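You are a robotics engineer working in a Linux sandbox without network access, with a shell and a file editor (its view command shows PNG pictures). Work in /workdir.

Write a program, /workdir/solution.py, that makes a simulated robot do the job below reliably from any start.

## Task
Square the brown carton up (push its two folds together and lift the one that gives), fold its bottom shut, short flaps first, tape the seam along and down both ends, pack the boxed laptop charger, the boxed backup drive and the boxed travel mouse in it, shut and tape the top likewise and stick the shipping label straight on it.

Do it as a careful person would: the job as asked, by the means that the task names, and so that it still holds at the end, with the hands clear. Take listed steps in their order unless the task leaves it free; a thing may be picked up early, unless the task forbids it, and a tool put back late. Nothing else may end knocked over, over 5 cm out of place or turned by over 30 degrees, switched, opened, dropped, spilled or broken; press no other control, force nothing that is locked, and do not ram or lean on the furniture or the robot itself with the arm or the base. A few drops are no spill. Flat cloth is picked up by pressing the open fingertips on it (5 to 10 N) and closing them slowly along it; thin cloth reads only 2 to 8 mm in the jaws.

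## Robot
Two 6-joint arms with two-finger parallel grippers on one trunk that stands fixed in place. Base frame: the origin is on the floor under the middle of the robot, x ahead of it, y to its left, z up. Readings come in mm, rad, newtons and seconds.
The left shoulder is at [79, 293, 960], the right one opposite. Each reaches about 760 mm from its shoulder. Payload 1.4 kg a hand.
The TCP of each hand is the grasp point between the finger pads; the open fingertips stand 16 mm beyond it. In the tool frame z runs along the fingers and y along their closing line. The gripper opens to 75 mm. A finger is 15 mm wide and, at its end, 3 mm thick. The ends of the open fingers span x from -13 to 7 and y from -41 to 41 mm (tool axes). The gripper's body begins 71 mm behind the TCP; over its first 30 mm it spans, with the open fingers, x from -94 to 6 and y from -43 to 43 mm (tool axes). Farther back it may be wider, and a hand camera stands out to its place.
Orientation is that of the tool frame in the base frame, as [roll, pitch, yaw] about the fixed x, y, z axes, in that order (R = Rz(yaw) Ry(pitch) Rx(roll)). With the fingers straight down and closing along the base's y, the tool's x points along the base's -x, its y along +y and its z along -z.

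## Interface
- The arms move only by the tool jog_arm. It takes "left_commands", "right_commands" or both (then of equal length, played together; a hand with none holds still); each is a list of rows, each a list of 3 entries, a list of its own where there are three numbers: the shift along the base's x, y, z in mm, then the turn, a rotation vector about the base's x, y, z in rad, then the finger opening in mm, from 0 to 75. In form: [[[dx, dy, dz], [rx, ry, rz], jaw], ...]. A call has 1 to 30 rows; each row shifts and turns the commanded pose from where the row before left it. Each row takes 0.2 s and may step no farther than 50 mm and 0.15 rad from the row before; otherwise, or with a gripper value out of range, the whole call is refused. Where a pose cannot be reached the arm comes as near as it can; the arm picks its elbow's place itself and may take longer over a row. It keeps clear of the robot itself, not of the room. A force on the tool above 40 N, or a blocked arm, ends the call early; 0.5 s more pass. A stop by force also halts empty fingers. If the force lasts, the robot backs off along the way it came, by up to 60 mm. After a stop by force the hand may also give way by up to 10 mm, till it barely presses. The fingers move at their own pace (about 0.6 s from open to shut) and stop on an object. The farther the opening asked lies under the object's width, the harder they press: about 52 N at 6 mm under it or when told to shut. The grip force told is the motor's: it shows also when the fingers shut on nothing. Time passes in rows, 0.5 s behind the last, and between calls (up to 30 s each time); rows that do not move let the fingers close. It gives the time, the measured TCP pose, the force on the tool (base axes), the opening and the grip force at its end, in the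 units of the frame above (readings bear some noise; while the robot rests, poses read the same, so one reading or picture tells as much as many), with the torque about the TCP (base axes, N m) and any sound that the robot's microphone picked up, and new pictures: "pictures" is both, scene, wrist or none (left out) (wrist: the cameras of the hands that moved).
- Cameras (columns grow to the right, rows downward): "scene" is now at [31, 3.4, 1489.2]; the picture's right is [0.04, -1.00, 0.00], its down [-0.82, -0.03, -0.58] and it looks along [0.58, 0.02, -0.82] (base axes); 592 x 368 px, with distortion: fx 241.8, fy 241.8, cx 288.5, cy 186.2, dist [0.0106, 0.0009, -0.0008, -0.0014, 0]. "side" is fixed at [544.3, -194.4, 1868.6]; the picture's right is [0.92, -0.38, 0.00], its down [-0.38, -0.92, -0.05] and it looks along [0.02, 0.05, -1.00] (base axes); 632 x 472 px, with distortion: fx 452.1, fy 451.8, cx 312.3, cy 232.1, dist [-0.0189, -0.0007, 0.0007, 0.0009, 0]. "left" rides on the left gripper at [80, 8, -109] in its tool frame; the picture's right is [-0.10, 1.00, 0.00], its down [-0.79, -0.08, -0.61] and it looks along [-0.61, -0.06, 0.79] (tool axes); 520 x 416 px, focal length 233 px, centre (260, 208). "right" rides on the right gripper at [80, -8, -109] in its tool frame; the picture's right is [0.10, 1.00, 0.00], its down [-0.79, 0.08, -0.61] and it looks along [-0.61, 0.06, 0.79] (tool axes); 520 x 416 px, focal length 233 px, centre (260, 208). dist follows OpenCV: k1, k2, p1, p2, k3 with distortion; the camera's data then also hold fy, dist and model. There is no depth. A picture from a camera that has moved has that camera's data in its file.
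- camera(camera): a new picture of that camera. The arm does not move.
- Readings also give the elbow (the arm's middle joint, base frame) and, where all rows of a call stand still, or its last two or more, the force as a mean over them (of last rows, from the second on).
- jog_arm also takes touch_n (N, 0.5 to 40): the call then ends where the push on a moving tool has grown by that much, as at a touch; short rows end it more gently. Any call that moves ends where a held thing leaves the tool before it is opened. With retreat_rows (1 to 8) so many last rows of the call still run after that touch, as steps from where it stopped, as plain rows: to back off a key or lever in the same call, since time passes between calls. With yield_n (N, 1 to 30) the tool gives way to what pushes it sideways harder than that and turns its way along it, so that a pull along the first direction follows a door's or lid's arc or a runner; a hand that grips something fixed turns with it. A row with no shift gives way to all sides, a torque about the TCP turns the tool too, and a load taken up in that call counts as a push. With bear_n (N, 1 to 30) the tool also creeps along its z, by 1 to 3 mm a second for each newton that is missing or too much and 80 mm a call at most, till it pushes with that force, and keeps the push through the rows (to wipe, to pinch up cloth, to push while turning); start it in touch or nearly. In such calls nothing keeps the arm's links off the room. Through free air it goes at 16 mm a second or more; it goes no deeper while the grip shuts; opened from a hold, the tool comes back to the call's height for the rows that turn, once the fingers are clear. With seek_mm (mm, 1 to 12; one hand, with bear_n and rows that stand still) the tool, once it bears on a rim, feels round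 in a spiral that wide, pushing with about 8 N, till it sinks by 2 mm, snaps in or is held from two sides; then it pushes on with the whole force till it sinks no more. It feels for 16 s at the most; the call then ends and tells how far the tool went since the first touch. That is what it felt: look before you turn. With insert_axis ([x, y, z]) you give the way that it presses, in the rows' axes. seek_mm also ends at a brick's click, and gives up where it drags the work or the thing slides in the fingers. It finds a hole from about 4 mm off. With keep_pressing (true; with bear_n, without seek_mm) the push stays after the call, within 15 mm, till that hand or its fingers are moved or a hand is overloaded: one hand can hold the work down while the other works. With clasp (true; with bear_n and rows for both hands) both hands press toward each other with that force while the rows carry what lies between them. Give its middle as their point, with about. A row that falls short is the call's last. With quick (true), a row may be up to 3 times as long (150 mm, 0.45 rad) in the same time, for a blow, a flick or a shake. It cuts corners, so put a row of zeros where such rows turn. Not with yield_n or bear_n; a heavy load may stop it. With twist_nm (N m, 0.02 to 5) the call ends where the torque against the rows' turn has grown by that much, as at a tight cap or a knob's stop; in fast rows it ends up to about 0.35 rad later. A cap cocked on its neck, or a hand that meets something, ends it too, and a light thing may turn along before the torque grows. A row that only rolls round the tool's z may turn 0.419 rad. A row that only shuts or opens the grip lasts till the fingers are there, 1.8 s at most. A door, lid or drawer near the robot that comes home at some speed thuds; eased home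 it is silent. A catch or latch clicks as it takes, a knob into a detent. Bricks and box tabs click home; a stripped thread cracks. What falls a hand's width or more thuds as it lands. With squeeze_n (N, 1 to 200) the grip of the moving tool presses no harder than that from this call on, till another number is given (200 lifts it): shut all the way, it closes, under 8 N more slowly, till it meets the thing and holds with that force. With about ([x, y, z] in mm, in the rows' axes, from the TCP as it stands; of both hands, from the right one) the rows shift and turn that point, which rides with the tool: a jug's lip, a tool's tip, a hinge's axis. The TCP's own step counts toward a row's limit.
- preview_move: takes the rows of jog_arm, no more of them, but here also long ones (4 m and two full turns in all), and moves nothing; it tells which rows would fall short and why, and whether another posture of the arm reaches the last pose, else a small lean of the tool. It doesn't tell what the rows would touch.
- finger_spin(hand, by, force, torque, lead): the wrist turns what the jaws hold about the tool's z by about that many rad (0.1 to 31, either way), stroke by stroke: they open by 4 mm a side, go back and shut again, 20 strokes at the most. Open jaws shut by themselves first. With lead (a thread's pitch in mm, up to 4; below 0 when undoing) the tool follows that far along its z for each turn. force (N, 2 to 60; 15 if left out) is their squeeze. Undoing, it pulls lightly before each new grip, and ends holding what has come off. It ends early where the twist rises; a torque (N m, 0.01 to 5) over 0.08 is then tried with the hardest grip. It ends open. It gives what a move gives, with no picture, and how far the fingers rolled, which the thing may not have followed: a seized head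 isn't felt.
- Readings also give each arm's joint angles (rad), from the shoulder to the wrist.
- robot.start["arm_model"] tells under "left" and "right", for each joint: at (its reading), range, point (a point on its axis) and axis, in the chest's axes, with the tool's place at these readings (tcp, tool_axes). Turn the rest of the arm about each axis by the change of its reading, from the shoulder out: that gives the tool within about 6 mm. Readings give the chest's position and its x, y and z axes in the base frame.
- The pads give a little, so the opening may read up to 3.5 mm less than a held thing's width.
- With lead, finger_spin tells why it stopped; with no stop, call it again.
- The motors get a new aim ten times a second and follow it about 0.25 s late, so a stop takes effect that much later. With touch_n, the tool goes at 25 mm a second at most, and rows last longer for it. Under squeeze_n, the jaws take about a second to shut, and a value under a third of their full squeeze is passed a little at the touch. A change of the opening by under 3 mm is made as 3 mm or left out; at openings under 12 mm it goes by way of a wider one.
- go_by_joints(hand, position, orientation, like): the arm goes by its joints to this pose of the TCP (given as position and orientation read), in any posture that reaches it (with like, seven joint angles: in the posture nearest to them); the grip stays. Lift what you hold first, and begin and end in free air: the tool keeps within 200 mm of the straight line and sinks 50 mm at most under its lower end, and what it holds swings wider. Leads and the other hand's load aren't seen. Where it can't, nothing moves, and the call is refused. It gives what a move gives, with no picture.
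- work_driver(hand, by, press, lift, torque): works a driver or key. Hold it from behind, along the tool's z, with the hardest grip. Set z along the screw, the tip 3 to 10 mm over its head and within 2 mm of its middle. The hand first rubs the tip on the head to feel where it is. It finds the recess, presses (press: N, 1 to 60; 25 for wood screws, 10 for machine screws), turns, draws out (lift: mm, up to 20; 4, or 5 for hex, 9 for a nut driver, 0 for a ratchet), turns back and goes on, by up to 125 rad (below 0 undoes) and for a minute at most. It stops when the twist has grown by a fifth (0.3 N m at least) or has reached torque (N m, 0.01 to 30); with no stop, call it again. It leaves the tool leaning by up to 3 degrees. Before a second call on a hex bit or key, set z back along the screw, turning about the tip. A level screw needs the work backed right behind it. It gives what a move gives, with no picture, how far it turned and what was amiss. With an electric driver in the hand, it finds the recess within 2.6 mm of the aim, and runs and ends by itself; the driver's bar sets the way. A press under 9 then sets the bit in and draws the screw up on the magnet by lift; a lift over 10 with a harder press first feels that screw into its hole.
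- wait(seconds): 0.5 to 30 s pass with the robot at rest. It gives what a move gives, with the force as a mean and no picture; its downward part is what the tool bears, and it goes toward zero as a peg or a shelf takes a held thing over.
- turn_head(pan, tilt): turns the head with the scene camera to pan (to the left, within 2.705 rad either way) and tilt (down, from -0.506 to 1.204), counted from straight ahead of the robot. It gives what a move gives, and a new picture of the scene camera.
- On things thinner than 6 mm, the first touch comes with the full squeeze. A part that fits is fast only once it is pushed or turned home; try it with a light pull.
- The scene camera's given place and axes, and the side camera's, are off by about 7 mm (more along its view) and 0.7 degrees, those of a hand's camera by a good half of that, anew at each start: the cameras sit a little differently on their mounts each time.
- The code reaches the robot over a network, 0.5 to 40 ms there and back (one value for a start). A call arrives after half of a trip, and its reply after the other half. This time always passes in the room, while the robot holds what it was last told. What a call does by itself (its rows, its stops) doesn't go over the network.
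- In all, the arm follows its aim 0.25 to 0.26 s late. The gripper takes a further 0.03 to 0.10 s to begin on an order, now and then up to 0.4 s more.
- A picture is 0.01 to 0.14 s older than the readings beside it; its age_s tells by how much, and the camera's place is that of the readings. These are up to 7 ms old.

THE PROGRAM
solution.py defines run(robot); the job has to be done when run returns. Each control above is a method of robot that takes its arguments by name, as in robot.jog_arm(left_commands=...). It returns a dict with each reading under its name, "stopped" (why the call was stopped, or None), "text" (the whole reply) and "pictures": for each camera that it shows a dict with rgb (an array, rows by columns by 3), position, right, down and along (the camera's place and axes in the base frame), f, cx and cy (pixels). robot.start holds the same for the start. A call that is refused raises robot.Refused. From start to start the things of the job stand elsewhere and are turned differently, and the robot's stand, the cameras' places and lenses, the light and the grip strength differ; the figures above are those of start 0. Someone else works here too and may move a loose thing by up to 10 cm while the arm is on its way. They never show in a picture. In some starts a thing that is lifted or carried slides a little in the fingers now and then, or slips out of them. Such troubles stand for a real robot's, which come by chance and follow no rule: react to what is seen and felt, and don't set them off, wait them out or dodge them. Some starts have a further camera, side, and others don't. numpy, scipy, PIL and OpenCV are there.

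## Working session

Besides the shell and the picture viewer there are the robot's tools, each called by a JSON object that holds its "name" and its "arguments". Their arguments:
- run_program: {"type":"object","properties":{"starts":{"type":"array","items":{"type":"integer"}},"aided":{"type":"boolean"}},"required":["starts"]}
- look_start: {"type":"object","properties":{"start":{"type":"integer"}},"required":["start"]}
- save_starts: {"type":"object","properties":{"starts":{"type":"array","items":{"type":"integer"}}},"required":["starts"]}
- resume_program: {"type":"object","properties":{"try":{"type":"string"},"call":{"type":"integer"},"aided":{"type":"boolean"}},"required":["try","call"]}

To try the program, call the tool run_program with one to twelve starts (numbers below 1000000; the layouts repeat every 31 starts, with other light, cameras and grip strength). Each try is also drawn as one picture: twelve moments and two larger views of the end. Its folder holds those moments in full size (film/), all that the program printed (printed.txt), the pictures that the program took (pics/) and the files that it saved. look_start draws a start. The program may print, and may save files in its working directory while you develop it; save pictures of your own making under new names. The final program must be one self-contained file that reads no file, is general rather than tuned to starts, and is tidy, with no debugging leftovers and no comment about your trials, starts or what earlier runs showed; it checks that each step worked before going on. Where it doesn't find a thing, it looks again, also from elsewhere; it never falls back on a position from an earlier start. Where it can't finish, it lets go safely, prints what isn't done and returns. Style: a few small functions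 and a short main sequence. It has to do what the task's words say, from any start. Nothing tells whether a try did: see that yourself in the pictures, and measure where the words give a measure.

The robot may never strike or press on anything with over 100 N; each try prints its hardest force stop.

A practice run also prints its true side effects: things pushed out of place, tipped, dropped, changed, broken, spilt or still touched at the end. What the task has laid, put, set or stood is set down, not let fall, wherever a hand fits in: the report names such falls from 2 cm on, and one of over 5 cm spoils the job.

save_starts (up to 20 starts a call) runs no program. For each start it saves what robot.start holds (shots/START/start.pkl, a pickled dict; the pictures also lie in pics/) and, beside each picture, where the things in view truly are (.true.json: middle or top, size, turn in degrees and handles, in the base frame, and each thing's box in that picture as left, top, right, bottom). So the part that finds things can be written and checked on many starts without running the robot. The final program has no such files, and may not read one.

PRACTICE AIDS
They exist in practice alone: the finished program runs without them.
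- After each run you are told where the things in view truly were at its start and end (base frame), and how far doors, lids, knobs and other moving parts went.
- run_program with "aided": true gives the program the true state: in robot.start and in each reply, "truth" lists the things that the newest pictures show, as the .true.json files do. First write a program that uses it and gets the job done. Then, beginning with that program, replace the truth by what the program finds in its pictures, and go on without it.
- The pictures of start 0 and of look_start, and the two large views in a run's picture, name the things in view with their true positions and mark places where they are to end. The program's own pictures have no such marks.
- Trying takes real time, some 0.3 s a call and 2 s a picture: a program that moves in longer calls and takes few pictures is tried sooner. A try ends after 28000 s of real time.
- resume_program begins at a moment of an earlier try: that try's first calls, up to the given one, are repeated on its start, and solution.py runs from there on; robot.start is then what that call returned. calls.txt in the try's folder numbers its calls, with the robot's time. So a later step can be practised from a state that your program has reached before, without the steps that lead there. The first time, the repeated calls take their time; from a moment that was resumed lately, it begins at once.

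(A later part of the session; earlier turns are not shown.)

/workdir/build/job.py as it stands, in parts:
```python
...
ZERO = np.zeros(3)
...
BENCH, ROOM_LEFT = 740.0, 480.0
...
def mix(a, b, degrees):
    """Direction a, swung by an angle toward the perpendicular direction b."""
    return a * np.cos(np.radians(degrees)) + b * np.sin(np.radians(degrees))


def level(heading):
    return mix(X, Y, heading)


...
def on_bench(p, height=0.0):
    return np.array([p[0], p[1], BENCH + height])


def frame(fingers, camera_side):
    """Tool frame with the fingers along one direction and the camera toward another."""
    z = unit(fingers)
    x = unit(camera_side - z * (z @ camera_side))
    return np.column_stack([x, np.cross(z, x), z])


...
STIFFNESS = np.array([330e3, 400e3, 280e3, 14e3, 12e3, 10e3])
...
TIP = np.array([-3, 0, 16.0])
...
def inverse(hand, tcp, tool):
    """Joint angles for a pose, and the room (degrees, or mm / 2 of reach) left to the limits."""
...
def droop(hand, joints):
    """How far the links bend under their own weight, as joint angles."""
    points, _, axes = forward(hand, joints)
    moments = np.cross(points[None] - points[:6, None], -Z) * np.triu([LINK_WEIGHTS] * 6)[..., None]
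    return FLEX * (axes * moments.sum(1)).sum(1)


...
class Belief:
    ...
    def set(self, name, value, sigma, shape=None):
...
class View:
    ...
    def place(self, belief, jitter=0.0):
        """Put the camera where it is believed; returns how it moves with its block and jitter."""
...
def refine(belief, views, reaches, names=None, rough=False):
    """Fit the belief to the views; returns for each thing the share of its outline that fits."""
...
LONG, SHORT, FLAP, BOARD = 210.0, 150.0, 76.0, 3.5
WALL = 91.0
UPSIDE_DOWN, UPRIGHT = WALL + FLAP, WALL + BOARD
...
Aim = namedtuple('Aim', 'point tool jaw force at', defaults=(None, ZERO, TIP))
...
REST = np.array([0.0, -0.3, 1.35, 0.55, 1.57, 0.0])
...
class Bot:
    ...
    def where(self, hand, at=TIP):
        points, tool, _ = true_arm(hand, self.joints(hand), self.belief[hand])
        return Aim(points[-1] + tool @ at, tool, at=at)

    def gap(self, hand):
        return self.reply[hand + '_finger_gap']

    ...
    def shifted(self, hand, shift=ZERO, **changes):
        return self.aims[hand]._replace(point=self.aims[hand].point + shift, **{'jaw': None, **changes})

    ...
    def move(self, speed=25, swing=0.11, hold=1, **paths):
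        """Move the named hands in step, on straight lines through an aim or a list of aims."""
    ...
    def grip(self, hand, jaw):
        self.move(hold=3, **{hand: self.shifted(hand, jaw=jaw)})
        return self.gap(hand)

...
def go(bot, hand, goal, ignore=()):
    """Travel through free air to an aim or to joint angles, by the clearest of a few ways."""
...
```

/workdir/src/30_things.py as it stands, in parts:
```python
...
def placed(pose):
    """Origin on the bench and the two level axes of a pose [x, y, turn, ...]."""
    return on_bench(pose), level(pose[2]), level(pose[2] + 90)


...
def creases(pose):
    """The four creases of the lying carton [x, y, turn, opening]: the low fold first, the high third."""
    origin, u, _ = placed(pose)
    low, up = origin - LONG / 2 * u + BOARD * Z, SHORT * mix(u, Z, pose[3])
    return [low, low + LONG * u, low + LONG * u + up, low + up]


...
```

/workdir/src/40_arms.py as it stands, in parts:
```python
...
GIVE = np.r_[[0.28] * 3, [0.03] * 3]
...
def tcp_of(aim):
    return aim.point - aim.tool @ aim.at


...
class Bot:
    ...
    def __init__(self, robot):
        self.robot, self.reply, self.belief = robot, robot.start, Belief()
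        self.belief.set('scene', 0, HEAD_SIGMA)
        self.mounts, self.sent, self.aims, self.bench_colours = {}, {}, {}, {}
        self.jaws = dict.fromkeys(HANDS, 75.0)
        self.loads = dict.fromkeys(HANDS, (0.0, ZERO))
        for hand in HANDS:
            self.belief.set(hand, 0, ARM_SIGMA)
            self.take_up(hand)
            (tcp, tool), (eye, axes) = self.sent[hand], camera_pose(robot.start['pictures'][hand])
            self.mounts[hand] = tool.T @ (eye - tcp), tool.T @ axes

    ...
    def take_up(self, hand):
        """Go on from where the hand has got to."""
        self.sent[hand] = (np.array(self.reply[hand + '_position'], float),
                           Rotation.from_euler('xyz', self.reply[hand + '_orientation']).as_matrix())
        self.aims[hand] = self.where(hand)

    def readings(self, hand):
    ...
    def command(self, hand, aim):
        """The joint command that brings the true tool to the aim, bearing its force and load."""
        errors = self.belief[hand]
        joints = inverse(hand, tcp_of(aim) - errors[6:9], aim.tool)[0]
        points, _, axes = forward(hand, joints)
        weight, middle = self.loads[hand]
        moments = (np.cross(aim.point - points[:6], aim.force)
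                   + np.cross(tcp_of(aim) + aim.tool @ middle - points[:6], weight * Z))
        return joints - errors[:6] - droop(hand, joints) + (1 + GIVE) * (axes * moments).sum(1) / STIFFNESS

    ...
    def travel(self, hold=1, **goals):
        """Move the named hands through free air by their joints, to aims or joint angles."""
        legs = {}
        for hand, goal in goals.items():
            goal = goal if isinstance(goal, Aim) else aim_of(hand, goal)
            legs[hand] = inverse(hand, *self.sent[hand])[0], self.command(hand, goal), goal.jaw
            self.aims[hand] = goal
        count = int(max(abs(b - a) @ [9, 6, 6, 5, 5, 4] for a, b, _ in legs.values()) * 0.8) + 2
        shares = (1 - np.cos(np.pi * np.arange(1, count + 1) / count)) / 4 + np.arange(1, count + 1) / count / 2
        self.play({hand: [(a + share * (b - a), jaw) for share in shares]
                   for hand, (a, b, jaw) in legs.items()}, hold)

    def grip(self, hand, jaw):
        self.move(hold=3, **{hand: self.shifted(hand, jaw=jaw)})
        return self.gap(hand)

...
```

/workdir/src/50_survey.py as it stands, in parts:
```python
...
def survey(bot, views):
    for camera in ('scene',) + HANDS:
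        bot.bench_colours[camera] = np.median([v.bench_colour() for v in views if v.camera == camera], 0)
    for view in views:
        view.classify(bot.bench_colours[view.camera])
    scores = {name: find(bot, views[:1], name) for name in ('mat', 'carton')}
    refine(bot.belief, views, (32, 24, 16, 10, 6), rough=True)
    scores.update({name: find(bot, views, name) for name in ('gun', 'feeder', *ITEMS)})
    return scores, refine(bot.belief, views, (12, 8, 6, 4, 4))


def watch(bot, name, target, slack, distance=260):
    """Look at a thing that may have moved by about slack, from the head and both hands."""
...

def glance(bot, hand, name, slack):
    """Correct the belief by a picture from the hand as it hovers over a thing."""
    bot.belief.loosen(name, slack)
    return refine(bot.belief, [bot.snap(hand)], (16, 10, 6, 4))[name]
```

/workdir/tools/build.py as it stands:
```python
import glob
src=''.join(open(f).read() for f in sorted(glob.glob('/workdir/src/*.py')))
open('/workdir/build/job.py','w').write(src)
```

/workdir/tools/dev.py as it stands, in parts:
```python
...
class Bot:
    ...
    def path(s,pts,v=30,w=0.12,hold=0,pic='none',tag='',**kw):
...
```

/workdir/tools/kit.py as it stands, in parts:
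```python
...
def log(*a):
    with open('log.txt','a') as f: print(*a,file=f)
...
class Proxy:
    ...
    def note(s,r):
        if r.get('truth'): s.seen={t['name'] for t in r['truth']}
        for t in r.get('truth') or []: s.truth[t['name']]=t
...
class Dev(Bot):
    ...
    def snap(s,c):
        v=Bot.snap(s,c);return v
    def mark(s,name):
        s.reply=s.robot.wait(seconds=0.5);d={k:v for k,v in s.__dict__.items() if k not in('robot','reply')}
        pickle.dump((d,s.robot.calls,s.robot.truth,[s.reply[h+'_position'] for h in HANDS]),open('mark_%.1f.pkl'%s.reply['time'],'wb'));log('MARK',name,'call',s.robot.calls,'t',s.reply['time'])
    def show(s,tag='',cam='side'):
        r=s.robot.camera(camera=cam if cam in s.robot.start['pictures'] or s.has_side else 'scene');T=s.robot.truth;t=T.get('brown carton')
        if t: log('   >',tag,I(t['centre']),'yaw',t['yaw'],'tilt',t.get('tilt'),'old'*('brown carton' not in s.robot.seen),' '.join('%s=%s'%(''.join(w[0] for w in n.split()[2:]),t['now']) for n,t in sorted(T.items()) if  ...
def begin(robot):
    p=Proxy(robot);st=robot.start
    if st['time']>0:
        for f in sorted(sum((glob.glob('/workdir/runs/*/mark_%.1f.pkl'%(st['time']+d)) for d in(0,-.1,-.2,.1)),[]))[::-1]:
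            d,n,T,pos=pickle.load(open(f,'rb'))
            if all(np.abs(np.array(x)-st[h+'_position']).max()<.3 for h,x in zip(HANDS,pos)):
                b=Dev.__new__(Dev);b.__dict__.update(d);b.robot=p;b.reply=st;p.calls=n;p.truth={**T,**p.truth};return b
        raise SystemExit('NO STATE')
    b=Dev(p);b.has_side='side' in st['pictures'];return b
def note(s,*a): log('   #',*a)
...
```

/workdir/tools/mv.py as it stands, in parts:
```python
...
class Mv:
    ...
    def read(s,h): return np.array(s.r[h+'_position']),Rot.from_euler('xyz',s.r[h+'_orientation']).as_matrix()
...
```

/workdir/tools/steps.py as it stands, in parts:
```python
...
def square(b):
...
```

{"name": "run_program", "arguments": {"starts": [1], "aided": true}}

```text
start 1: the program ran to its end; ended at 160 s after 71 calls; force stops 0; side effects: carton is still touched; carton right is still touched; carton back is still touched; picture: runs/032_start1/film.png
truly, at the start (base frame, mm): brown carton middle [450.0, -115.0, 742.0], turned -90.0 degrees; boxed laptop charger middle [350.0, 186.0, 757.0], turned 62.0 degrees; brown carton inside top [410.0, -115.0, 818.0], turned -90.0 degrees; boxed backup drive middle [489.0, 132.0, 752.0], turned -122.0 degrees; boxed travel mouse middle [402.0, 323.0, 758.0], turned 32.0 degrees; shipping label middle [614.0, 120.0, 815.0], turned -90.0 degrees; brown carton left bottom flap middle [370.0, -85.0, 748.0], turned to 0.0 degrees (shut 90.0, open 0.0); brown carton front bottom flap middle [366.0, -115.0, 742.0], turned to 0.0 degrees (shut 90.0, open 0.0); brown carton left wall middle [450.0, -85.0, 748.0], turned to 2.0 degrees (shut 90.0, open 0.0); brown carton back bottom flap middle [366.0, -265.0, 751.0],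 turned to 0.0 degrees (shut 90.0, open 0.0); brown carton back wall middle [450.0, -265.0, 751.0], turned to 178.0 degrees (shut 90.0, open 0.0); brown carton left top flap middle [530.0, -85.0, 748.0], turned to 0.0 degrees (shut 90.0, open 0.0); brown carton front top flap middle [534.0, -115.0, 742.0], turned to 0.0 degrees (shut 90.0, open 0.0); brown carton back top flap middle [534.0, -265.0, 751.0], turned to 0.0 degrees (shut 90.0, open 0.0); label feeder middle [640.0, 120.0, 777.0], turned -90.0 degrees
truly, at the end (base frame, mm): brown carton middle [449.0, -104.0, 742.0], turned -90.0 degrees; boxed laptop charger middle [350.0, 186.0, 757.0], turned 62.0 degrees; brown carton inside top [410.0, -104.0, 818.0], turned -90.0 degrees; boxed backup drive middle [489.0, 132.0, 752.0], turned -122.0 degrees; boxed travel mouse middle [402.0, 323.0, 758.0], turned 32.0 degrees; shipping label middle [614.0, 120.0, 815.0], turned -90.0 degrees; brown carton left wall middle [449.0, -64.0, 780.0], turned to 27.5 degrees (shut 90.0, open 0.0); brown carton right wall middle [450.0, -276.0, 777.0], turned to 27.5 degrees (shut 90.0, open 0.0); brown carton left bottom flap middle [369.0, -65.0, 780.0], turned to 0.0 degrees (shut 90.0, open 0.0); brown carton left top flap middle [529.0, -64.0, 780.0], turned to 0.0 degrees (shut 90.0, open 0.0); brown carton back wall middle [450.0, -237.0, 815.0], turned to 152.5 degrees (shut 90.0, open 0.0); brown carton right bottom flap middle [370.0, -276.0, 777.0], turned to -0.0 degrees (shut 90.0, open 0.0); brown carton right top flap middle [530.0, -276.0, 777.0], turned to -0.0 degrees (shut 90.0, open 0.0); brown carton front bottom flap middle [365.0, -104.0, 742.0], turned to 0.1 degrees (shut 90.0, open 0.0);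 brown carton front top flap middle [533.0, -104.0, 742.0], turned to 0.0 degrees (shut 90.0, open 0.0); brown carton back bottom flap middle [366.0, -237.0, 815.0], turned to 0.0 degrees (shut 90.0, open 0.0)
truly, parts that move: brown carton left bottom flap turns from 90 (shut) to 0 (open) degrees: 0 at the start, 0 to 0 on the way, 0 at the end; brown carton front bottom flap turns from 90 (shut) to 0 (open) degrees: 0 at the start, 0 to 0.1 on the way, 0.1 at the end; brown carton left wall turns from 90 (shut) to 0 (open) degrees: 2 at the start, 2 to 27.5 on the way, 27.5 at the end; brown carton back bottom flap turns from 90 (shut) to 0 (open) degrees: 0 at the start, 0 to 0 on the way, 0 at the end; brown carton back wall turns from 90 (shut) to 0 (open) degrees: 178 at the start, 152.5 to 178 on the way, 152.5 at the end; brown carton left top flap turns from 90 (shut) to 0 (open) degrees: 0 at the start, 0 to 0 on the way, 0 at the end; brown carton front top flap turns from 90 (shut) to 0 (open) degrees: 0 at the start, 0 to 0 on the way, 0 at the end; brown carton back top flap turns from 90 (shut) to 0 (open) degrees: 0 at the start, 0 to 0 on the way, 0 at the end
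```

```bash
cd /workdir; tools/lg 48 170
```

```text
look_arou:791 66 r [454 -112 913] e [-1 0 -3] [0 1 0] F [2 0 0] g75 
look_arou:791 70 r [491 73 911] e [-3 0 -1] [-1 0 1] F [0 0 1] g75 
look_arou:791 75 r [426 -433 890] e [1 -1 1] [0 0 -1] F [1 -1 0] g75 
look_arou:791 80 r [361 -321 871] e [1 -2 0] [0 0 -1] F [1 -1 0] g75 
look_arou:791 86 r [529 -115 891] e [2 -2 1] [0 0 0] F [-3 0 0] g75 
look_arou:791 90 r [346 -445 890] e [1 2 -1] [1 0 0] F [1 0 0] g75 
look_arou:791 96 r [502 79 889] e [-1 2 1] [0 0 1] F [-1 -1 0] g75 
look_arou:793 101 r [441 -301 1341] e [1 -1 3] [-1 -1 -1] F [0 0 -2] g75 
({'mat': np.float32(0.30630824), 'carton': np.float32(0.7240651), 'gun': np.float32(0.26007748), 'feeder': np.float32(0.591717), 'charger': np.float32(0.7301016), 'drive'
pinned [-2.5 -1.8] ch [-0.1 -0.5 0.9] dr [1. -0. 0.2] mo [-0.9 0.5 1. ] fe [0.6 1.3 0.6] ca [3.1 -0.3 0.2] gu [3.3 0.6 0.6]
MARK surveyed call 41 t 108.8
go:758 113 r [415 -518 855] e [0 -1 1] [-1 0 0] F [0 0 0] g60 
 # gun fit 0.544
take_gun:863 115 r [413 -519 770] e [-2 0 1] [-1 0 0] F [1 0 0] g60 
take_gun:864 117 r [414 -519 770] e [-1 0 1] [0 0 0] F [-1 1 2] g22 
take_gun:868 118 r [415 -519 809] e [0 -1 -5] [0 0 0] F [0 0 -5] g22 
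 > [450 -115 742] yaw -90 tilt 0 
[519.5 -490.5 0. ]
lay_gun:872 121 r [347 -670 816] e [-2 -1 2] [-1 0 -1] F [-2 2 -4] g22 
lay_gun:873 123 r [348 -669 775] e [-1 -1 5] [-1 0 0] F [-1 1 -3] g22 
lay_gun:875 124 r [347 -669 772] e [-2 -1 3] [0 0 0] F [0 1 4] g22 
lay_gun:876 126 r [348 -669 770] e [-1 -1 1] [0 0 0] F [-2 1 1] g60 
lay_gun:878 128 r [347 -666 849] e [-2 3 -5] [0 0 0] F [0 0 -2] g60 
 > [450 -115 742] yaw -90 tilt 0 
 ch [-0.1 -0.5 0.9] dr [1. -0. 0.2] mo [-0.9 0.5 1. ] fe [0.6 1.4 0.6] ca [3.1 -0.3 0.2] gu [3.9 -1. 1. ]
go:758 133 r [439 -299 1332] e [-1 1 -6] [-1 1 0] F [0 0 1] g60 
MARK parked call 55 t 133.7
go:758 138 l [458 -1 811] e [5 2 1] [0 -1 0] F [-2 1 0] g0 
run:8 140 l [454 0 748] e [1 3 2] [1 0 0] F [0 0 1] g0 
run:8 141 l [451 0 738] e [-2 4 -2] [1 0 0] F [-2 1 2] g0 
run:8 143 l [451 2 736] e [-2 5 -4] [1 0 0] F [0 7 18] g0 
MARK anchored call 60 t 143.9
go:758 149 r [455 -389 820] e [0 -4 1] [-1 0 0] F [-1 0 0] g11 
crack:899 150 r [454 -386 756] e [0 -1 2] [-1 0 0] F [-1 0 2] g11 
crack:900 152 r [454 -386 747] e [0 -1 0] [-1 0 0] F [3 -4 6] g11 
crack:901 153 r [455 -366 747] e [1 -6 0] [-2 -1 1] F [0 -4 5] g11 
crack:904 154 r [458 -359 749] e [2 7 2] [1 -1 0] F [-1 -1 0] g11 
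crack:904 156 r [458 -356 748] e [0 3 0] [1 -1 0] F [-1 -14 0] g10 
crack:906 157 r [458 -354 762] e [0 3 -1] [1 -1 0] F [2 -16 0] g10 
 # span 355
crack:906 158 r [459 -351 777] e [2 4 -1] [1 -1 0] F [0 -14 0] g10 
 # span 354
crack:906 159 r [457 -347 793] e [0 6 -1] [1 0 0] F [1 -13 1] g10 
 # span 351
crack:906 160 r [456 -339 811] e [-2 12 2] [3 1 -1] F [0 -10 2] g10 
 # span 346
True
 > [449 -104 742] yaw -90 tilt 0 lw=27.4 
```

```bash
cd /workdir; cat > src/62_square.py <<'E'


# ---------------------------------------------------------------- squaring the carton up

def lower_tip(tool, jaw):
    return TIP - (jaw / 2 + 3) * Y * np.sign(tool[2, 1])


def stop_low_fold(bot):
    """Stand the left fingertips on the bench, as a stop for the low fold."""
    pose = bot.belief['carton']
    _, u, v = placed(pose)
    tool = frame(mix(u, -Z, 55), -v)
    stop = Aim(on_bench(creases(pose)[0] - 11 * u), tool, 0, at=lower_tip(tool, 0))
    go(bot, 'left', stop._replace(point=stop.point + 70 * Z))
    bot.move(15, left=stop._replace(point=stop.point + 6 * Z))
    bot.move(5, left=stop._replace(force=-3 * Z))
    bot.move(left=stop._replace(force=6 * u - 16 * Z))


def crack(bot, push):
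    """Push the high fold toward the stop with a finger's edge, and lift it till the carton gives."""
    pose = bot.belief['carton']
    _, u, v = placed(pose)
    high, tool = creases(pose)[2], frame(mix(-u, -Z, 58), -v)
    edge = 2 * TIP - lower_tip(tool, 11)
    go(bot, 'right', Aim(high + 15 * u + 70 * Z, tool, 11, at=edge))
    bot.move(15, right=Aim(high + 15 * u + 6 * Z, tool, at=edge))
    bot.move(5, right=[Aim(high + out * u - 2 * Z, tool, None, -2 * Z - lean * u, edge)
                       for out, lean in ((14, 0), (-14, 2))])
    for force in (6, push):
        start = bot.where('right', edge).point
        bot.move(right=Aim(start, tool, None, -force * u - 3 * Z, edge))
    for angle in (8, 14, 20, 26, 36, 46):
        given = np.linalg.norm(bot.where('right', edge).point - start + 360 * u) < 349
        if angle < 30 or given:
            point = start + SHORT * (mix(u, Z, angle) - mix(u, Z, 2))
            bot.move(8, right=Aim(point, tool, None, -(6 if given else push) * mix(u, Z, angle / 2.5), edge))
    bot.move(12, right=Aim(start + 8 * u + 25 * Z, tool, at=edge))
    bot.move(right=Aim(start + 40 * u + 90 * Z, tool, 34, at=edge))
    bot.belief.mean[bot.belief.slots['carton'][3]] = 16 if given else 2
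    glance(bot, 'right', 'carton', [5, 5, 2, 6], (30, 20, 12, 6, 4))
    bot.note('cracked', given, bot.belief['carton'])
    return bot.belief['carton'][3] > 7


def fold_over(bot):
    """Fork the high fold and swing it up and well past square, so that it springs back to square."""
    pose = bot.belief['carton']
    _, u, v = placed(pose)
    foot = creases(pose)[1]

    def fork(angle, force, out=0):
        slope = max(50, np.degrees(np.arccos(0.65 * np.sin(np.radians(angle)))) * (angle > 90))
        tool = frame(mix(-u, -Z, slope), -v)
        point = foot + (153 - min(22, 4 + angle / 2)) * mix(u, Z, angle) + 2 * mix(-Z, u, angle)
        return Aim(point + out * u, tool, 34, force, lower_tip(tool, 28))
    bot.move(15, right=[fork(pose[3], ZERO, 25), fork(pose[3], ZERO), fork(pose[3], -5 * u)])
    bot.move(10, right=[fork(angle, -5 * u) for angle in np.linspace(pose[3], 75, 5)[1:]]
             + [fork(90, -4 * u - 8 * Z)])
    bot.move(left=bot.shifted('left', -6 * u + 4 * Z, force=ZERO))
    bot.move(left=bot.shifted('left', -70 * u + 100 * Z))
    go(bot, 'left', REST)
    bot.move(10, right=[fork(angle, -2 * u - 12 * Z) for angle in (105, 120, 130, 140)])
    bot.show('over')
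    bot.move(12, right=[fork(angle, -6 * Z) for angle in (125, 110, 95)] + [fork(88, ZERO)])
    bot.move(15, right=bot.shifted('right', 60 * u + 45 * Z))
    bot.belief.mean[bot.belief.slots['carton'][3]] = 87
    bot.note('tube', watch(bot, 'carton', on_bench(pose, 80), [10, 10, 5, 5])[1], bot.belief['carton'])


def tip_up(bot, place):
    """Lift the squared carton by its upper long bottom flap, and stand it on its top flaps."""
    pose = bot.belief['carton']
    ahead = placed(pose)[2]
    hinge = np.mean(creases(pose)[2:], 0) + BOARD / 2 * Z - WALL / 2 * ahead

    def pinch(hinge, ahead, slope, jaw=None):
        tool = frame(mix(ahead, -Z, slope), np.cross(ahead, Z))
        return Aim(hinge - 42 * tool[:, 2], tool, jaw, at=ZERO)
    go(bot, 'left', REST)
    go(bot, 'right', pinch(hinge - 85 * ahead + 30 * Z, ahead, 35, 75))
    bot.move(15, right=[pinch(hinge - back * ahead - down * Z, ahead, 32) for back, down in ((75, 12), (0, 12), (0, 0))])
    if not 0.7 < bot.grip('right', 0) < 8:
        bot.note('gap', bot.gap('right'))
    bot.move(12, right=pinch(hinge + 50 * Z + 10 * ahead, ahead, 55))
    ahead = level(place[2] - 90)
    foot = on_bench(place) - 78 * ahead
    bot.move(12, hold=2, right=pinch(foot + 244 * mix(Z, ahead, 8), ahead, 72))
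    bot.move(8, right=[pinch(foot + 228 * mix(Z, ahead, angle), ahead, 72) for angle in (12, 22, 32, 40)])
    bot.grip('right', 40)
    bot.move(15, right=bot.shifted('right', 70 * Z - 45 * ahead))
    bot.belief.set('carton', [*place, 0, 0, 0, 0, -12], [1] * 8, partial(box_shape, UPSIDE_DOWN))
E
python3 - <<'E'
s=open('/workdir/src/50_survey.py').read()
s=s.replace("def glance(bot, hand, name, slack):","def glance(bot, hand, name, slack, reaches=(16, 10, 6, 4)):").replace("[bot.snap(hand)], (16, 10, 6, 4))","[bot.snap(hand)], reaches)")
s=s.replace("""    return scores, refine(bot.belief, views, (12, 8, 6, 4, 4))""","""    bot.belief.set('carton', [*bot.belief['carton'], 2], [10, 10, 6, 0.3], tube_shape)
    return scores, refine(bot.belief, views, (12, 8, 6, 4, 4))""")
open('/workdir/src/50_survey.py','w').write(s)
E
python3 tools/build.py; cat > solution.py <<'E'
import sys; sys.path.insert(0,'/workdir/tools')
from kit import *
def run(robot):
    b=begin(robot);b.belief.set('carton',[*b.belief['carton'],2],[2,2,1,.3],tube_shape)
    stop_low_fold(b);log(crack(b,15));b.show();fold_over(b);b.show();b.mark('squared')
    tip_up(b,[460,-190,110]);b.show()
    v,f=watch(b,'carton',on_bench(b.belief['carton'],140),[15,15,8,8,5,5,5,10]);log(f,b.belief['carton']);b.show();b.mark('standing')
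    pickle.dump((v,b.belief),open('w.pkl','wb'))
E
```

```text
(no output)
```

{"name": "resume_program", "arguments": {"try": "032_start1", "call": 55, "aided": true}}

```text
start 1: the program crashed; ended at 175 s after 21 calls; force stops 1, the hardest at 46 N; side effects: carton back is still touched; carton right is still touched; carton left is still touched; picture: runs/033_start1/film.png
truly, at the start (base frame, mm): brown carton middle [450.0, -115.0, 742.0], turned -90.0 degrees; boxed laptop charger middle [350.0, 186.0, 757.0], turned 62.0 degrees; brown carton inside top [410.0, -115.0, 818.0], turned -90.0 degrees; boxed backup drive middle [489.0, 132.0, 752.0], turned -122.0 degrees; boxed travel mouse middle [402.0, 323.0, 758.0], turned 32.0 degrees; shipping label middle [614.0, 120.0, 815.0], turned -90.0 degrees; brown carton left bottom flap middle [370.0, -85.0, 748.0], turned to 0.0 degrees (shut 90.0, open 0.0); brown carton front bottom flap middle [366.0, -115.0, 742.0], turned to 0.0 degrees (shut 90.0, open 0.0); brown carton left wall middle [450.0, -85.0, 748.0], turned to 2.0 degrees (shut 90.0, open 0.0); brown carton back bottom flap middle [366.0, -265.0, 751.0], turned to 0.0 degrees (shut 90.0, open 0.0); brown carton back wall middle [450.0, -265.0, 751.0], turned to 178.0 degrees (shut 90.0, open 0.0); brown carton left top flap middle [530.0, -85.0, 748.0], turned to 0.0 degrees (shut 90.0, open 0.0); brown carton front top flap middle [534.0, -115.0, 742.0], turned to 0.0 degrees (shut 90.0, open 0.0); brown carton back top flap middle [534.0, -265.0, 751.0], turned to 0.0 degrees (shut 90.0, open 0.0); label feeder middle [640.0, 120.0, 777.0], turned -90.0 degrees
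truly, at the end (base frame, mm): brown carton middle [452.0, -85.0, 799.0], turned -91.0 degrees; boxed laptop charger middle [350.0, 186.0, 757.0], turned 62.0 degrees; brown carton inside top [412.0, -43.0, 863.0], turned -91.0 degrees; boxed backup drive middle [489.0, 132.0, 752.0], turned -122.0 degrees; boxed travel mouse middle [402.0, 323.0, 758.0], turned 32.0 degrees; shipping label middle [614.0, 120.0, 815.0], turned -90.0 degrees; brown carton right wall middle [450.0, -235.0, 900.0], turned to 2.0 degrees (shut 90.0, open 0.0); brown carton back wall middle [450.0, -206.0, 889.0], turned to 178.0 degrees (shut 90.0, open 0.0); brown carton right bottom flap middle [370.0, -234.0, 899.0], turned to -0.0 degrees (shut 90.0, open 0.0); brown carton left wall middle [452.0, -56.0, 788.0], turned to 2.0 degrees (shut 90.0, open 0.0); brown carton back bottom flap middle [366.0, -205.0, 888.0], turned to 0.0 degrees (shut 90.0, open 0.0); brown carton back top flap middle [534.0, -206.0, 889.0], turned to 0.0 degrees (shut 90.0, open 0.0); brown carton left bottom flap middle [372.0, -56.0, 788.0], turned to 0.0 degrees (shut 90.0, open 0.0); brown carton left top flap middle [532.0, -57.0, 789.0], turned to 0.0 degrees (shut 90.0, open 0.0); brown carton front bottom flap middle [368.0, -85.0, 799.0], turned to 0.0 degrees (shut 90.0, open 0.0); brown carton front top flap middle [535.0, -86.0, 800.0], turned to -0.0 degrees (shut 90.0, open 0.0)
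truly, parts that move: brown carton left bottom flap turns from 90 (shut) to 0 (open) degrees: 0 at the start, 0 to 0 on the way, 0 at the end; brown carton front bottom flap turns from 90 (shut) to 0 (open) degrees: 0 at the start, 0 to 0 on the way, 0 at the end; brown carton left wall turns from 90 (shut) to 0 (open) degrees: 2 at the start, 2 to 2 on the way, 2 at the end; brown carton back bottom flap turns from 90 (shut) to 0 (open) degrees: 0 at the start, 0 to 0 on the way, 0 at the end; brown carton back wall turns from 90 (shut) to 0 (open) degrees: 178 at the start, 178 to 178 on the way, 178 at the end; brown carton left top flap turns from 90 (shut) to 0 (open) degrees: 0 at the start, 0 to 0 on the way, 0 at the end; brown carton front top flap turns from 90 (shut) to 0 (open) degrees: 0 at the start, 0 to 0 on the way, -0 at the end; brown carton back top flap turns from 90 (shut) to 0 (open) degrees: 0 at the start, 0 to 0 on the way, 0 at the end
Traceback (most recent call last):
  File "solution.py", line 5, in run
    stop_low_fold(b);log(crack(b,15));b.show();fold_over(b);b.show();b.mark('squared')
                                               ~~~~~~~~~^^^
  File "/workdir/build/job.py", line 938, in fold_over
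    bot.move(10, right=[fork(angle, -5 * u) for angle in np.linspace(pose[3], 75, 5)[1:]]
    ~~~~~~~~^^^^^^^^^^^^^^^^^^^^^^^^^^^^^^^^^^^^^^^^^^^^^^^^^^^^^^^^^^^^^^^^^^^^^^^^^^^^^
  File "/workdir/build/job.py", line 632, in move
    self.play(steps, hold)
    ~~~~~~~~~^^^^^^^^^^^^^
  File "/workdir/tools/kit.py", line 21, in play
    try: Bot.play(s,steps,hold,**k)
         ~~~~~~~~^^^^^^^^^^^^^^^^^^
  File "/workdir/build/job.py", line 673, in play
    raise Trouble(self.reply['stopped'] or 'a pose is out of reach')
job.Trouble: stopped in row 25 (right hand): the force on the tool passed its limit at 46 N (the readings are from after the stop); the commanded pose is now the measured one
```

```bash
cd /workdir; tools/lg 62 150 | grep -v "^go"
```

```text
stop_low_:895 141 l [453 4 748] e [1 3 2] [1 0 0] F [0 0 2] g0 
stop_low_:896 142 l [452 5 739] e [-1 4 -1] [1 0 0] F [1 1 0] g0 
stop_low_:897 143 l [453 5 737] e [0 4 -3] [2 0 0] F [-1 8 16] g0 
crack:907 150 r [455 -387 757] e [1 -2 2] [-1 0 0] F [-1 0 1] g11 
crack:908 152 r [454 -383 746] e [0 -26 -1] [-6 -1 2] F [0 -14 17] g12 
crack:912 153 r [453 -372 749] e [0 10 4] [2 0 -1] F [-2 1 0] g11 
crack:912 155 r [447 -344 758] e [-6 29 9] [7 2 -2] F [3 -7 -2] g11 
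crack:917 156 r [449 -350 771] e [-4 21 6] [5 2 -2] F [0 0 -1] g11 
crack:917 157 r [451 -348 786] e [-2 20 6] [5 1 -1] F [-1 1 -1] g11 
crack:917 158 r [452 -346 800] e [-1 18 4] [5 1 -1] F [-1 0 0] g11 
crack:917 159 r [452 -341 814] e [-1 16 4] [4 1 -1] F [2 -1 -2] g11 
crack:917 161 r [452 -330 835] e [-1 13 2] [4 1 -1] F [1 -1 -1] g11 
crack:917 163 r [452 -314 853] e [-1 13 1] [4 1 -1] F [1 -1 0] g11 
crack:918 165 r [452 -377 777] e [-1 3 2] [1 0 0] F [-2 1 1] g11 
crack:919 166 r [471 -418 834] e [18 -5 -5] [-2 -4 0] F [-4 2 -1] g34 !!0
 # cracked True [456. -103. -89.9 0.8]
False
 > [452 -102 742] yaw -91 tilt 0 lw=2 
fold_over:937 170 r [453 -357 742] e [-3 0 -1] [0 0 0] F [1 -5 -1] g34 
 TROUBLE stopped in row 25 (right hand): the force on the tool passed its limit at 46 N (the readings are fro [array([452, -235, 887])]
```

```bash
cd /workdir; python3 - <<'E'
s=open('/workdir/src/40_arms.py').read()
s=s.replace("        self.aims[hand] = self.where(hand)\n","        self.aims[hand], self.trims[hand] = self.where(hand), 0.0\n")
s=s.replace("self.mounts, self.sent, self.aims, self.bench_colours = {}, {}, {}, {}","self.mounts, self.sent, self.aims, self.trims, self.bench_colours = {}, {}, {}, {}, {}")
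s=s.replace("        return joints - errors[:6] - droop(hand, joints) + (1 + GIVE) * (axes * moments).sum(1) / STIFFNESS","        bearing = (1 + GIVE) * (axes * moments).sum(1) / STIFFNESS\n        return joints - errors[:6] - droop(hand, joints) + bearing + self.trims[hand]")
s=s.replace("            legs[hand] = inverse","            self.trims[hand] = 0.0\n            legs[hand] = inverse")
s=s.replace('''    def grip(''','''    def settle(self, hand, within=1.0):
        """Nudge a free hand against its joints' friction till it stands on its aim."""
        aim = self.aims[hand]
        for _ in range(4):
            here = self.where(hand, aim.at)
            if np.linalg.norm(here.point - aim.point) < within:
                break
            wanted, reached = (inverse(hand, tcp_of(a), a.tool)[0] for a in (aim, here))
            self.trims[hand] = np.clip(self.trims[hand] + wanted - reached, -0.03, 0.03)
            self.move(hold=0, **{hand: self.shifted(hand)})

    def grip(''')
open('/workdir/src/40_arms.py','w').write(s)
s=open('/workdir/src/62_square.py').read()
a=s.index("    high, tool = creases(pose)[2]");b=s.index("    for angle in (8, 14")
s=s[:a]+'''    high, tool = creases(pose)[2], toward_low_fold(pose, 55)
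    under = lower_tip(tool, 0)
    edge, beside = 2 * TIP - under, on_bench(high + 18 * u)
    go(bot, 'right', Aim(beside + 70 * Z, tool, 0, at=under))
    bot.move(15, right=Aim(beside + 6 * Z, tool, at=under))
    bot.move(5, right=Aim(beside - 3 * Z, tool, None, -2 * Z, under))
    high[2] += bot.where('right', under).point[2] - BENCH
    for out in (8, 0, -8, -14):
        bot.move(8, right=Aim(high + out * u, tool, at=edge))
        if out > -10:
            bot.settle('right')
    for force in (7, push):
        start = bot.where('right', edge).point
        bot.move(right=Aim(start, tool, None, -force * u - Z, edge))
'''+s[b:]
s=s.replace('''def stop_low_fold''','''def toward_low_fold(pose, slope):
    """Frame of the right hand as it works on the high fold."""
    heading = min(pose[2] + 180, 72)
    return frame(mix(level(heading), -Z, slope), level(heading + 90))


def stop_low_fold''')
s=s.replace("        tool = frame(mix(-u, -Z, slope), -v)\n","        tool = toward_low_fold(pose, slope)\n").replace("40 * u + 90 * Z, tool, 34","30 * u + 80 * Z, tool, 34")
s=s.replace("    _, u, v = placed(pose)\n    high,","    u = level(pose[2])\n    high,").replace("    _, u, v = placed(pose)\n    foot =","    u = level(pose[2])\n    foot =")
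open('/workdir/src/62_square.py','w').write(s)
s=open('/workdir/tools/kit.py').read()
s=s.replace("b.__dict__.update(d);","b.trims=dict(left=0.,right=0.);b.__dict__.update(d);")
s+='''
def guard(f):
    def run(robot):
        b=begin(robot)
        try: f(b)
        except (Trouble,AssertionError) as e:
            fr=traceback.extract_tb(e.__traceback__);log('FAILED',repr(e)[:150],[(x.name,x.lineno) for x in fr[1:4]]);b.show()
    return run
'''
open('/workdir/tools/kit.py','w').write(s)
E
python3 tools/build.py; cat > solution.py <<'E'
import sys; sys.path.insert(0,'/workdir/tools')
from kit import *
@guard
def run(b):
    b.belief.set('carton',[*b.belief['carton'],2],[2,2,1,.3],tube_shape)
    stop_low_fold(b);assert crack(b,15);b.show();fold_over(b);b.show();b.mark('squared')
    tip_up(b,[460,-190,110]);b.show()
    v,f=watch(b,'carton',on_bench(b.belief['carton'],140),[15,15,8,8,5,5,5,10]);log(f,b.belief['carton']);b.show();b.mark('standing')
    pickle.dump((v,b.belief),open('w.pkl','wb'))
E
```

```text
(no output)
```

{"name": "resume_program", "arguments": {"try": "032_start1", "call": 55, "aided": true}}

```text
start 1: the program ran to its end; ended at 173 s after 33 calls; force stops 0; side effects: none; picture: runs/034_start1/film.png
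truly, at the start (base frame, mm): brown carton middle [450.0, -115.0, 742.0], turned -90.0 degrees; boxed laptop charger middle [350.0, 186.0, 757.0], turned 62.0 degrees; brown carton inside top [410.0, -115.0, 818.0], turned -90.0 degrees; boxed backup drive middle [489.0, 132.0, 752.0], turned -122.0 degrees; boxed travel mouse middle [402.0, 323.0, 758.0], turned 32.0 degrees; shipping label middle [614.0, 120.0, 815.0], turned -90.0 degrees; brown carton left bottom flap middle [370.0, -85.0, 748.0], turned to 0.0 degrees (shut 90.0, open 0.0); brown carton front bottom flap middle [366.0, -115.0, 742.0], turned to 0.0 degrees (shut 90.0, open 0.0); brown carton left wall middle [450.0, -85.0, 748.0], turned to 2.0 degrees (shut 90.0, open 0.0); brown carton back bottom flap middle [366.0, -265.0, 751.0], turned to 0.0 degrees (shut 90.0, open 0.0); brown carton back wall middle [450.0, -265.0, 751.0], turned to 178.0 degrees (shut 90.0, open 0.0); brown carton left top flap middle [530.0, -85.0, 748.0], turned to 0.0 degrees (shut 90.0, open 0.0); brown carton front top flap middle [534.0, -115.0, 742.0], turned to 0.0 degrees (shut 90.0, open 0.0); brown carton back top flap middle [534.0, -265.0, 751.0], turned to 0.0 degrees (shut 90.0, open 0.0); label feeder middle [640.0, 120.0, 777.0], turned -90.0 degrees
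truly, at the end (base frame, mm): brown carton middle [450.0, -102.0, 742.0], turned -92.0 degrees; boxed laptop charger middle [350.0, 186.0, 757.0], turned 62.0 degrees; brown carton inside top [410.0, -101.0, 818.0], turned -92.0 degrees; boxed backup drive middle [489.0, 132.0, 752.0], turned -122.0 degrees; boxed travel mouse middle [402.0, 323.0, 758.0], turned 32.0 degrees; shipping label middle [614.0, 120.0, 815.0], turned -90.0 degrees; brown carton left wall middle [451.0, -72.0, 748.0], turned to 2.0 degrees (shut 90.0, open 0.0); brown carton left bottom flap middle [371.0, -69.0, 748.0], turned to 0.1 degrees (shut 90.0, open 0.0); brown carton left top flap middle [531.0, -75.0, 748.0], turned to 0.1 degrees (shut 90.0, open 0.0); brown carton front bottom flap middle [366.0, -99.0, 742.0], turned to 0.0 degrees (shut 90.0, open 0.0); brown carton right wall middle [443.0, -282.0, 744.0], turned to 2.0 degrees (shut 90.0, open 0.0); brown carton front top flap middle [534.0, -106.0, 742.0], turned to 0.1 degrees (shut 90.0, open 0.0); brown carton right top flap middle [523.0, -285.0, 744.0], turned to 0.1 degrees (shut 90.0, open 0.0); brown carton back wall middle [444.0, -252.0, 751.0], turned to 178.0 degrees (shut 90.0, open 0.0); brown carton right bottom flap middle [363.0, -279.0, 744.0], turned to 0.1 degrees (shut 90.0, open 0.0); brown carton back top flap middle [528.0, -255.0, 751.0], turned to 0.1 degrees (shut 90.0, open 0.0)
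truly, parts that move: brown carton left bottom flap turns from 90 (shut) to 0 (open) degrees: 0 at the start, 0 to 0.1 on the way, 0.1 at the end; brown carton front bottom flap turns from 90 (shut) to 0 (open) degrees: 0 at the start, 0 to 0 on the way, 0 at the end; brown carton left wall turns from 90 (shut) to 0 (open) degrees: 2 at the start, 2 to 2 on the way, 2 at the end; brown carton back bottom flap turns from 90 (shut) to 0 (open) degrees: 0 at the start, 0 to 0.1 on the way, 0.1 at the end; brown carton back wall turns from 90 (shut) to 0 (open) degrees: 178 at the start, 178 to 178 on the way, 178 at the end; brown carton left top flap turns from 90 (shut) to 0 (open) degrees: 0 at the start, 0 to 0.1 on the way, 0.1 at the end; brown carton front top flap turns from 90 (shut) to 0 (open) degrees: 0 at the start, 0 to 0.1 on the way, 0.1 at the end; brown carton back top flap turns from 90 (shut) to 0 (open) degrees: 0 at the start, 0 to 0.1 on the way, 0.1 at the end
```

```bash
cd /workdir; tools/lg 82 150 | grep -v "^go\|^stop"
```

```text
crack:927 149 r [455 -389 747] e [1 -1 1] [-1 0 0] F [-1 0 1] g0 
crack:928 150 r [455 -390 738] e [1 -2 1] [-1 0 0] F [0 -1 2] g0 
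crack:931 151 r [451 -379 742] e [-3 -1 -4] [0 0 0] F [2 -1 -1] g0 
settle:657 152 r [454 -379 745] e [0 -1 -1] [0 0 0] F [0 0 -1] g0 
settle:657 153 r [456 -378 747] e [2 0 1] [0 0 0] F [1 -2 0] g0 
settle:657 153 r [455 -378 747] e [1 1 1] [0 0 0] F [1 0 -1] g0 
settle:657 154 r [453 -377 747] e [-1 1 0] [0 0 0] F [1 -1 0] g0 
crack:931 155 r [451 -368 747] e [-3 2 0] [0 0 0] F [2 -1 0] g0 
settle:657 156 r [452 -370 747] e [-2 0 1] [0 0 0] F [0 0 0] g0 
settle:657 157 r [458 -372 749] e [4 -2 3] [0 -1 0] F [-2 0 0] g0 
settle:657 157 r [452 -368 744] e [-2 2 -2] [0 0 0] F [1 -1 -1] g0 
settle:657 158 r [459 -372 749] e [5 -2 2] [0 -1 0] F [-2 1 0] g0 
crack:931 159 r [454 -363 745] e [0 -1 -1] [0 0 0] F [0 -1 0] g0 
settle:657 160 r [453 -361 745] e [-1 1 -1] [0 0 0] F [0 -2 0] g0 
settle:657 160 r [455 -360 748] e [1 2 2] [0 0 0] F [1 -1 -1] g0 
settle:657 161 r [457 -364 750] e [3 -2 3] [0 -1 0] F [-2 0 0] g0 
settle:657 162 r [457 -364 749] e [3 -1 2] [0 -1 0] F [0 0 1] g0 
crack:931 163 r [452 -359 743] e [-2 -3 -3] [-1 0 0] F [0 -2 -1] g0 
crack:936 164 r [447 -356 742] e [-5 3 -1] [0 1 0] F [0 -4 1] g0 
crack:936 165 r [448 -355 742] e [1 1 0] [0 0 0] F [2 -16 4] g0 
crack:941 166 r [447 -354 753] e [1 1 -5] [0 0 0] F [0 -15 -1] g0 
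crack:941 168 r [448 -353 767] e [1 -2 -6] [0 -1 0] F [0 -16 0] g0 
crack:941 169 r [451 -351 784] e [4 -4 -4] [-1 -2 1] F [0 -18 0] g0 
crack:941 170 r [452 -350 795] e [5 -9 -8] [-2 -2 1] F [2 -20 2] g0 
crack:942 171 r [447 -364 767] e [0 0 0] [0 1 0] F [-1 2 1] g0 
crack:943 173 r [449 -387 819] e [2 -1 -3] [0 0 0] F [1 0 0] g34 
 # cracked False [454.2 -104.7 -91.8 1. ]
FAILED AssertionError() [('run', 6)]
 > [450 -102 742] yaw -92 tilt 0 lw=2 
```

```bash
cd /workdir; python3 - <<'E'
s=open('/workdir/src/40_arms.py').read()
s=s.replace("        self.aims[hand], self.trims[hand] = self.where(hand), 0.0\n","        self.aims[hand] = self.where(hand)\n")
s=s.replace("self.mounts, self.sent, self.aims, self.trims, self.bench_colours = {}, {}, {}, {}, {}","self.mounts, self.sent, self.aims, self.bench_colours = {}, {}, {}, {}")
s=s.replace(" + self.trims[hand]\n","\n").replace("            self.trims[hand] = 0.0\n","")
a=s.index('    def settle');b=s.index('    def grip(')
s=s[:a]+s[b:]
open('/workdir/src/40_arms.py','w').write(s)
s=open('/workdir/src/62_square.py').read()
a=s.index("    high[2] += ");b=s.index("    for force in (7")
s=s[:a]+'''    height = high[2] + 0.5 + bot.where('right', under).point[2] - BENCH
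    for _ in range(4):
        bot.move(12, hold=0, right=Aim(high + 30 * u + Z, tool, at=edge))
        bot.move(7, right=[Aim(high + out * u, tool, at=edge) for out in (25, -15)])
        miss = bot.where('right', edge).point[2] - height
        if abs(miss) < 1.3:
            break
        high[2] -= 0.8 * miss
'''+s[b:]
open('/workdir/src/62_square.py','w').write(s)
E
python3 tools/build.py
```

```text
(no output)
```

{"name": "resume_program", "arguments": {"try": "032_start1", "call": 55, "aided": true}}

```text
start 1: the program ran to its end; ended at 250 s after 62 calls; force stops 0; side effects: none; picture: runs/035_start1/film.png
truly, at the start (base frame, mm): brown carton middle [450.0, -115.0, 742.0], turned -90.0 degrees; boxed laptop charger middle [350.0, 186.0, 757.0], turned 62.0 degrees; brown carton inside top [410.0, -115.0, 818.0], turned -90.0 degrees; boxed backup drive middle [489.0, 132.0, 752.0], turned -122.0 degrees; boxed travel mouse middle [402.0, 323.0, 758.0], turned 32.0 degrees; shipping label middle [614.0, 120.0, 815.0], turned -90.0 degrees; brown carton left bottom flap middle [370.0, -85.0, 748.0], turned to 0.0 degrees (shut 90.0, open 0.0); brown carton front bottom flap middle [366.0, -115.0, 742.0], turned to 0.0 degrees (shut 90.0, open 0.0); brown carton left wall middle [450.0, -85.0, 748.0], turned to 2.0 degrees (shut 90.0, open 0.0); brown carton back bottom flap middle [366.0, -265.0, 751.0], turned to 0.0 degrees (shut 90.0, open 0.0); brown carton back wall middle [450.0, -265.0, 751.0], turned to 178.0 degrees (shut 90.0, open 0.0); brown carton left top flap middle [530.0, -85.0, 748.0], turned to 0.0 degrees (shut 90.0, open 0.0); brown carton front top flap middle [534.0, -115.0, 742.0], turned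 to 0.0 degrees (shut 90.0, open 0.0); brown carton back top flap middle [534.0, -265.0, 751.0], turned to 0.0 degrees (shut 90.0, open 0.0); label feeder middle [640.0, 120.0, 777.0], turned -90.0 degrees
truly, at the end (base frame, mm): brown carton middle [353.0, -177.0, 861.0], turned -71.0 degrees; boxed laptop charger middle [350.0, 186.0, 757.0], turned 62.0 degrees; brown carton inside top [425.0, -152.0, 901.0], turned -71.0 degrees; boxed backup drive middle [489.0, 132.0, 752.0], turned -122.0 degrees; boxed travel mouse middle [402.0, 323.0, 758.0], turned 32.0 degrees; shipping label middle [614.0, 120.0, 815.0], turned -90.0 degrees; brown carton left bottom flap middle [394.0, -71.0, 941.0], turned to 0.0 degrees (shut 90.0, open 0.0); brown carton front bottom flap middle [353.0, -177.0, 945.0], turned to 0.0 degrees (shut 90.0, open 0.0); brown carton right bottom flap middle [464.0, -274.0, 941.0], turned to -1.4 degrees (shut 90.0, open 0.0); brown carton left wall middle [394.0, -71.0, 861.0], turned to 74.3 degrees (shut 90.0, open 0.0); brown carton back bottom flap middle [505.0, -166.0, 945.0], turned to 1.2 degrees (shut 90.0, open 0.0); brown carton back wall middle [506.0, -166.0, 861.0], turned to 105.7 degrees (shut 90.0, open 0.0); brown carton right wall middle [464.0, -273.0, 861.0], turned to 74.3 degrees (shut 90.0, open 0.0); brown carton left top flap middle [394.0, -71.0, 782.0], turned to 0.2 degrees (shut 90.0, open 0.0); brown carton front top flap middle [353.0, -177.0, 778.0], turned to 1.0 degrees (shut 90.0, open 0.0); brown carton back top flap middle [505.0, -166.0, 778.0], turned to 0.7 degrees (shut 90.0, open 0.0)
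truly, parts that move: brown carton left bottom flap turns from 90 (shut) to 0 (open) degrees: 0 at the start, 0 to 0 on the way, 0 at the end; brown carton front bottom flap turns from 90 (shut) to 0 (open) degrees: 0 at the start, 0 to 0 on the way, 0 at the end; brown carton left wall turns from 90 (shut) to 0 (open) degrees: 2 at the start, 2 to 135 on the way, 74.3 at the end; brown carton back bottom flap turns from 90 (shut) to 0 (open) degrees: 0 at the start, -25 to 17 on the way, 1.2 at the end; brown carton back wall turns from 90 (shut) to 0 (open) degrees: 178 at the start, 45 to 178 on the way, 105.7 at the end; brown carton left top flap turns from 90 (shut) to 0 (open) degrees: 0 at the start, 0 to 1.2 on the way, 0.2 at the end; brown carton front top flap turns from 90 (shut) to 0 (open) degrees: 0 at the start, 0 to 3.7 on the way, 1 at the end; brown carton back top flap turns from 90 (shut) to 0 (open) degrees: 0 at the start, -0.8 to 3 on the way, 0.7 at the end
```

```bash
cd /workdir; tools/lg 82 150 | grep -v "^go\|^stop"
```

```text
crack:915 149 r [455 -390 747] e [1 -1 1] [-1 0 0] F [0 0 1] g0 
crack:916 150 r [455 -391 738] e [1 -2 1] [-1 0 0] F [0 1 4] g0 
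crack:919 151 r [454 -402 748] e [0 -2 -2] [-1 0 0] F [-2 1 -1] g0 
crack:920 153 r [452 -359 744] e [-2 -4 -4] [-1 0 1] F [1 -2 0] g0 
crack:919 154 r [457 -400 754] e [3 0 1] [-1 -1 0] F [-2 0 1] g0 
crack:920 156 r [451 -359 746] e [-3 -4 -5] [-1 0 1] F [1 -2 1] g0 
crack:927 158 r [451 -357 748] e [0 2 1] [0 0 0] F [2 -7 3] g0 
crack:927 159 r [451 -356 749] e [0 1 1] [0 -1 0] F [2 -15 3] g0 
crack:932 160 r [449 -355 760] e [-2 1 -3] [0 0 0] F [2 -16 0] g0 
crack:932 161 r [450 -352 776] e [-1 0 -3] [0 -1 1] F [-1 -15 0] g0 
crack:932 162 r [450 -347 792] e [0 1 -2] [0 0 0] F [0 -16 2] g0 
crack:932 163 r [450 -341 809] e [0 1 1] [0 0 0] F [2 -15 4] g0 
crack:932 165 r [450 -329 828] e [-1 0 -2] [0 0 1] F [1 -8 2] g0 
crack:932 166 r [449 -312 849] e [-1 0 -1] [0 0 0] F [0 -9 4] g0 
crack:933 169 r [449 -364 773] e [-2 1 0] [0 0 0] F [-1 2 1] g0 
crack:934 170 r [449 -387 822] e [-2 0 -6] [0 0 0] F [0 0 -2] g34 
 # cracked True [457.6 -103.5 -91.2 14. ]
 > [452 -102 742] yaw -89 tilt 0 lw=14.3 
fold_over:952 173 r [449 -339 777] e [-3 8 1] [2 0 0] F [0 -2 -1] g34 
fold_over:953 178 r [449 -207 872] e [-6 4 -2] [1 1 1] F [0 -2 5] g33 
fold_over:955 179 l [454 7 739] e [1 1 -5] [1 0 0] F [1 0 -2] g0 
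fold_over:956 181 l [456 79 839] e [2 3 -5] [1 0 0] F [1 0 -2] g0 
fold_over:958 189 r [454 -114 836] e [-4 -4 7] [1 0 1] F [-3 -11 21] g35 
 > over [460 -93 742] yaw -91 tilt 0 lw=135 
fold_over:960 192 r [456 -218 873] e [0 -3 -1] [-1 0 -1] F [-1 1 0] g35 
fold_over:961 194 r [453 -277 920] e [-1 -2 0] [-1 0 0] F [-2 0 0] g35 
 # ease left 25
 # ease right 25
watch:836 207 l [412 31 1040] e [1 1 1] [0 0 1] F [0 0 0] g75 
watch:836 207 r [370 -215 1040] e [1 -1 1] [0 -1 -1] F [0 0 0] g75 
 # tube 0.6081632653061224 [461.3 -115.2 -91. 78.7]
 > [461 -113 742] yaw -91 tilt 0 lw=78.9 
MARK squared call 97 t 208.8
tip_up:977 220 r [379 -145 911] e [0 -2 -3] [0 0 -1] F [0 1 -2] g75 
tip_up:978 222 r [381 -147 918] e [1 -4 3] [0 -2 -1] F [1 1 1] g3 
tip_up:980 224 r [406 -145 982] e [5 -2 6] [0 -3 -1] F [0 0 1] g2 
tip_up:983 226 r [404 -211 1020] e [-2 -1 -1] [0 0 0] F [-1 0 -2] g2 
tip_up:984 230 r [505 -172 957] e [-7 -1 2] [0 1 0] F [-3 0 5] g2 
tip_up:985 232 r [508 -171 955] e [-5 0 0] [0 0 0] F [-1 0 1] g40 
tip_up:986 234 r [470 -185 1021] e [0 1 -3] [1 0 0] F [0 0 -2] g40 
 > [353 -177 861] yaw -71 tilt 90 lw=74.3 
 # ease left 25
 # ease right 25
watch:836 249 l [419 -17 1070] e [2 1 -1] [0 0 1] F [0 0 1] g75 
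watch:836 249 r [333 -251 1099] e [1 0 1] [0 -1 0] F [0 0 0] g74 
0.5359877488514548 [431.2 -174.6 110.5 -15.6 -1.2 -0.5 0. 1.4]
 > [353 -177 861] yaw -71 tilt 90 lw=74.3 
MARK standing call 117 t 250.2
```

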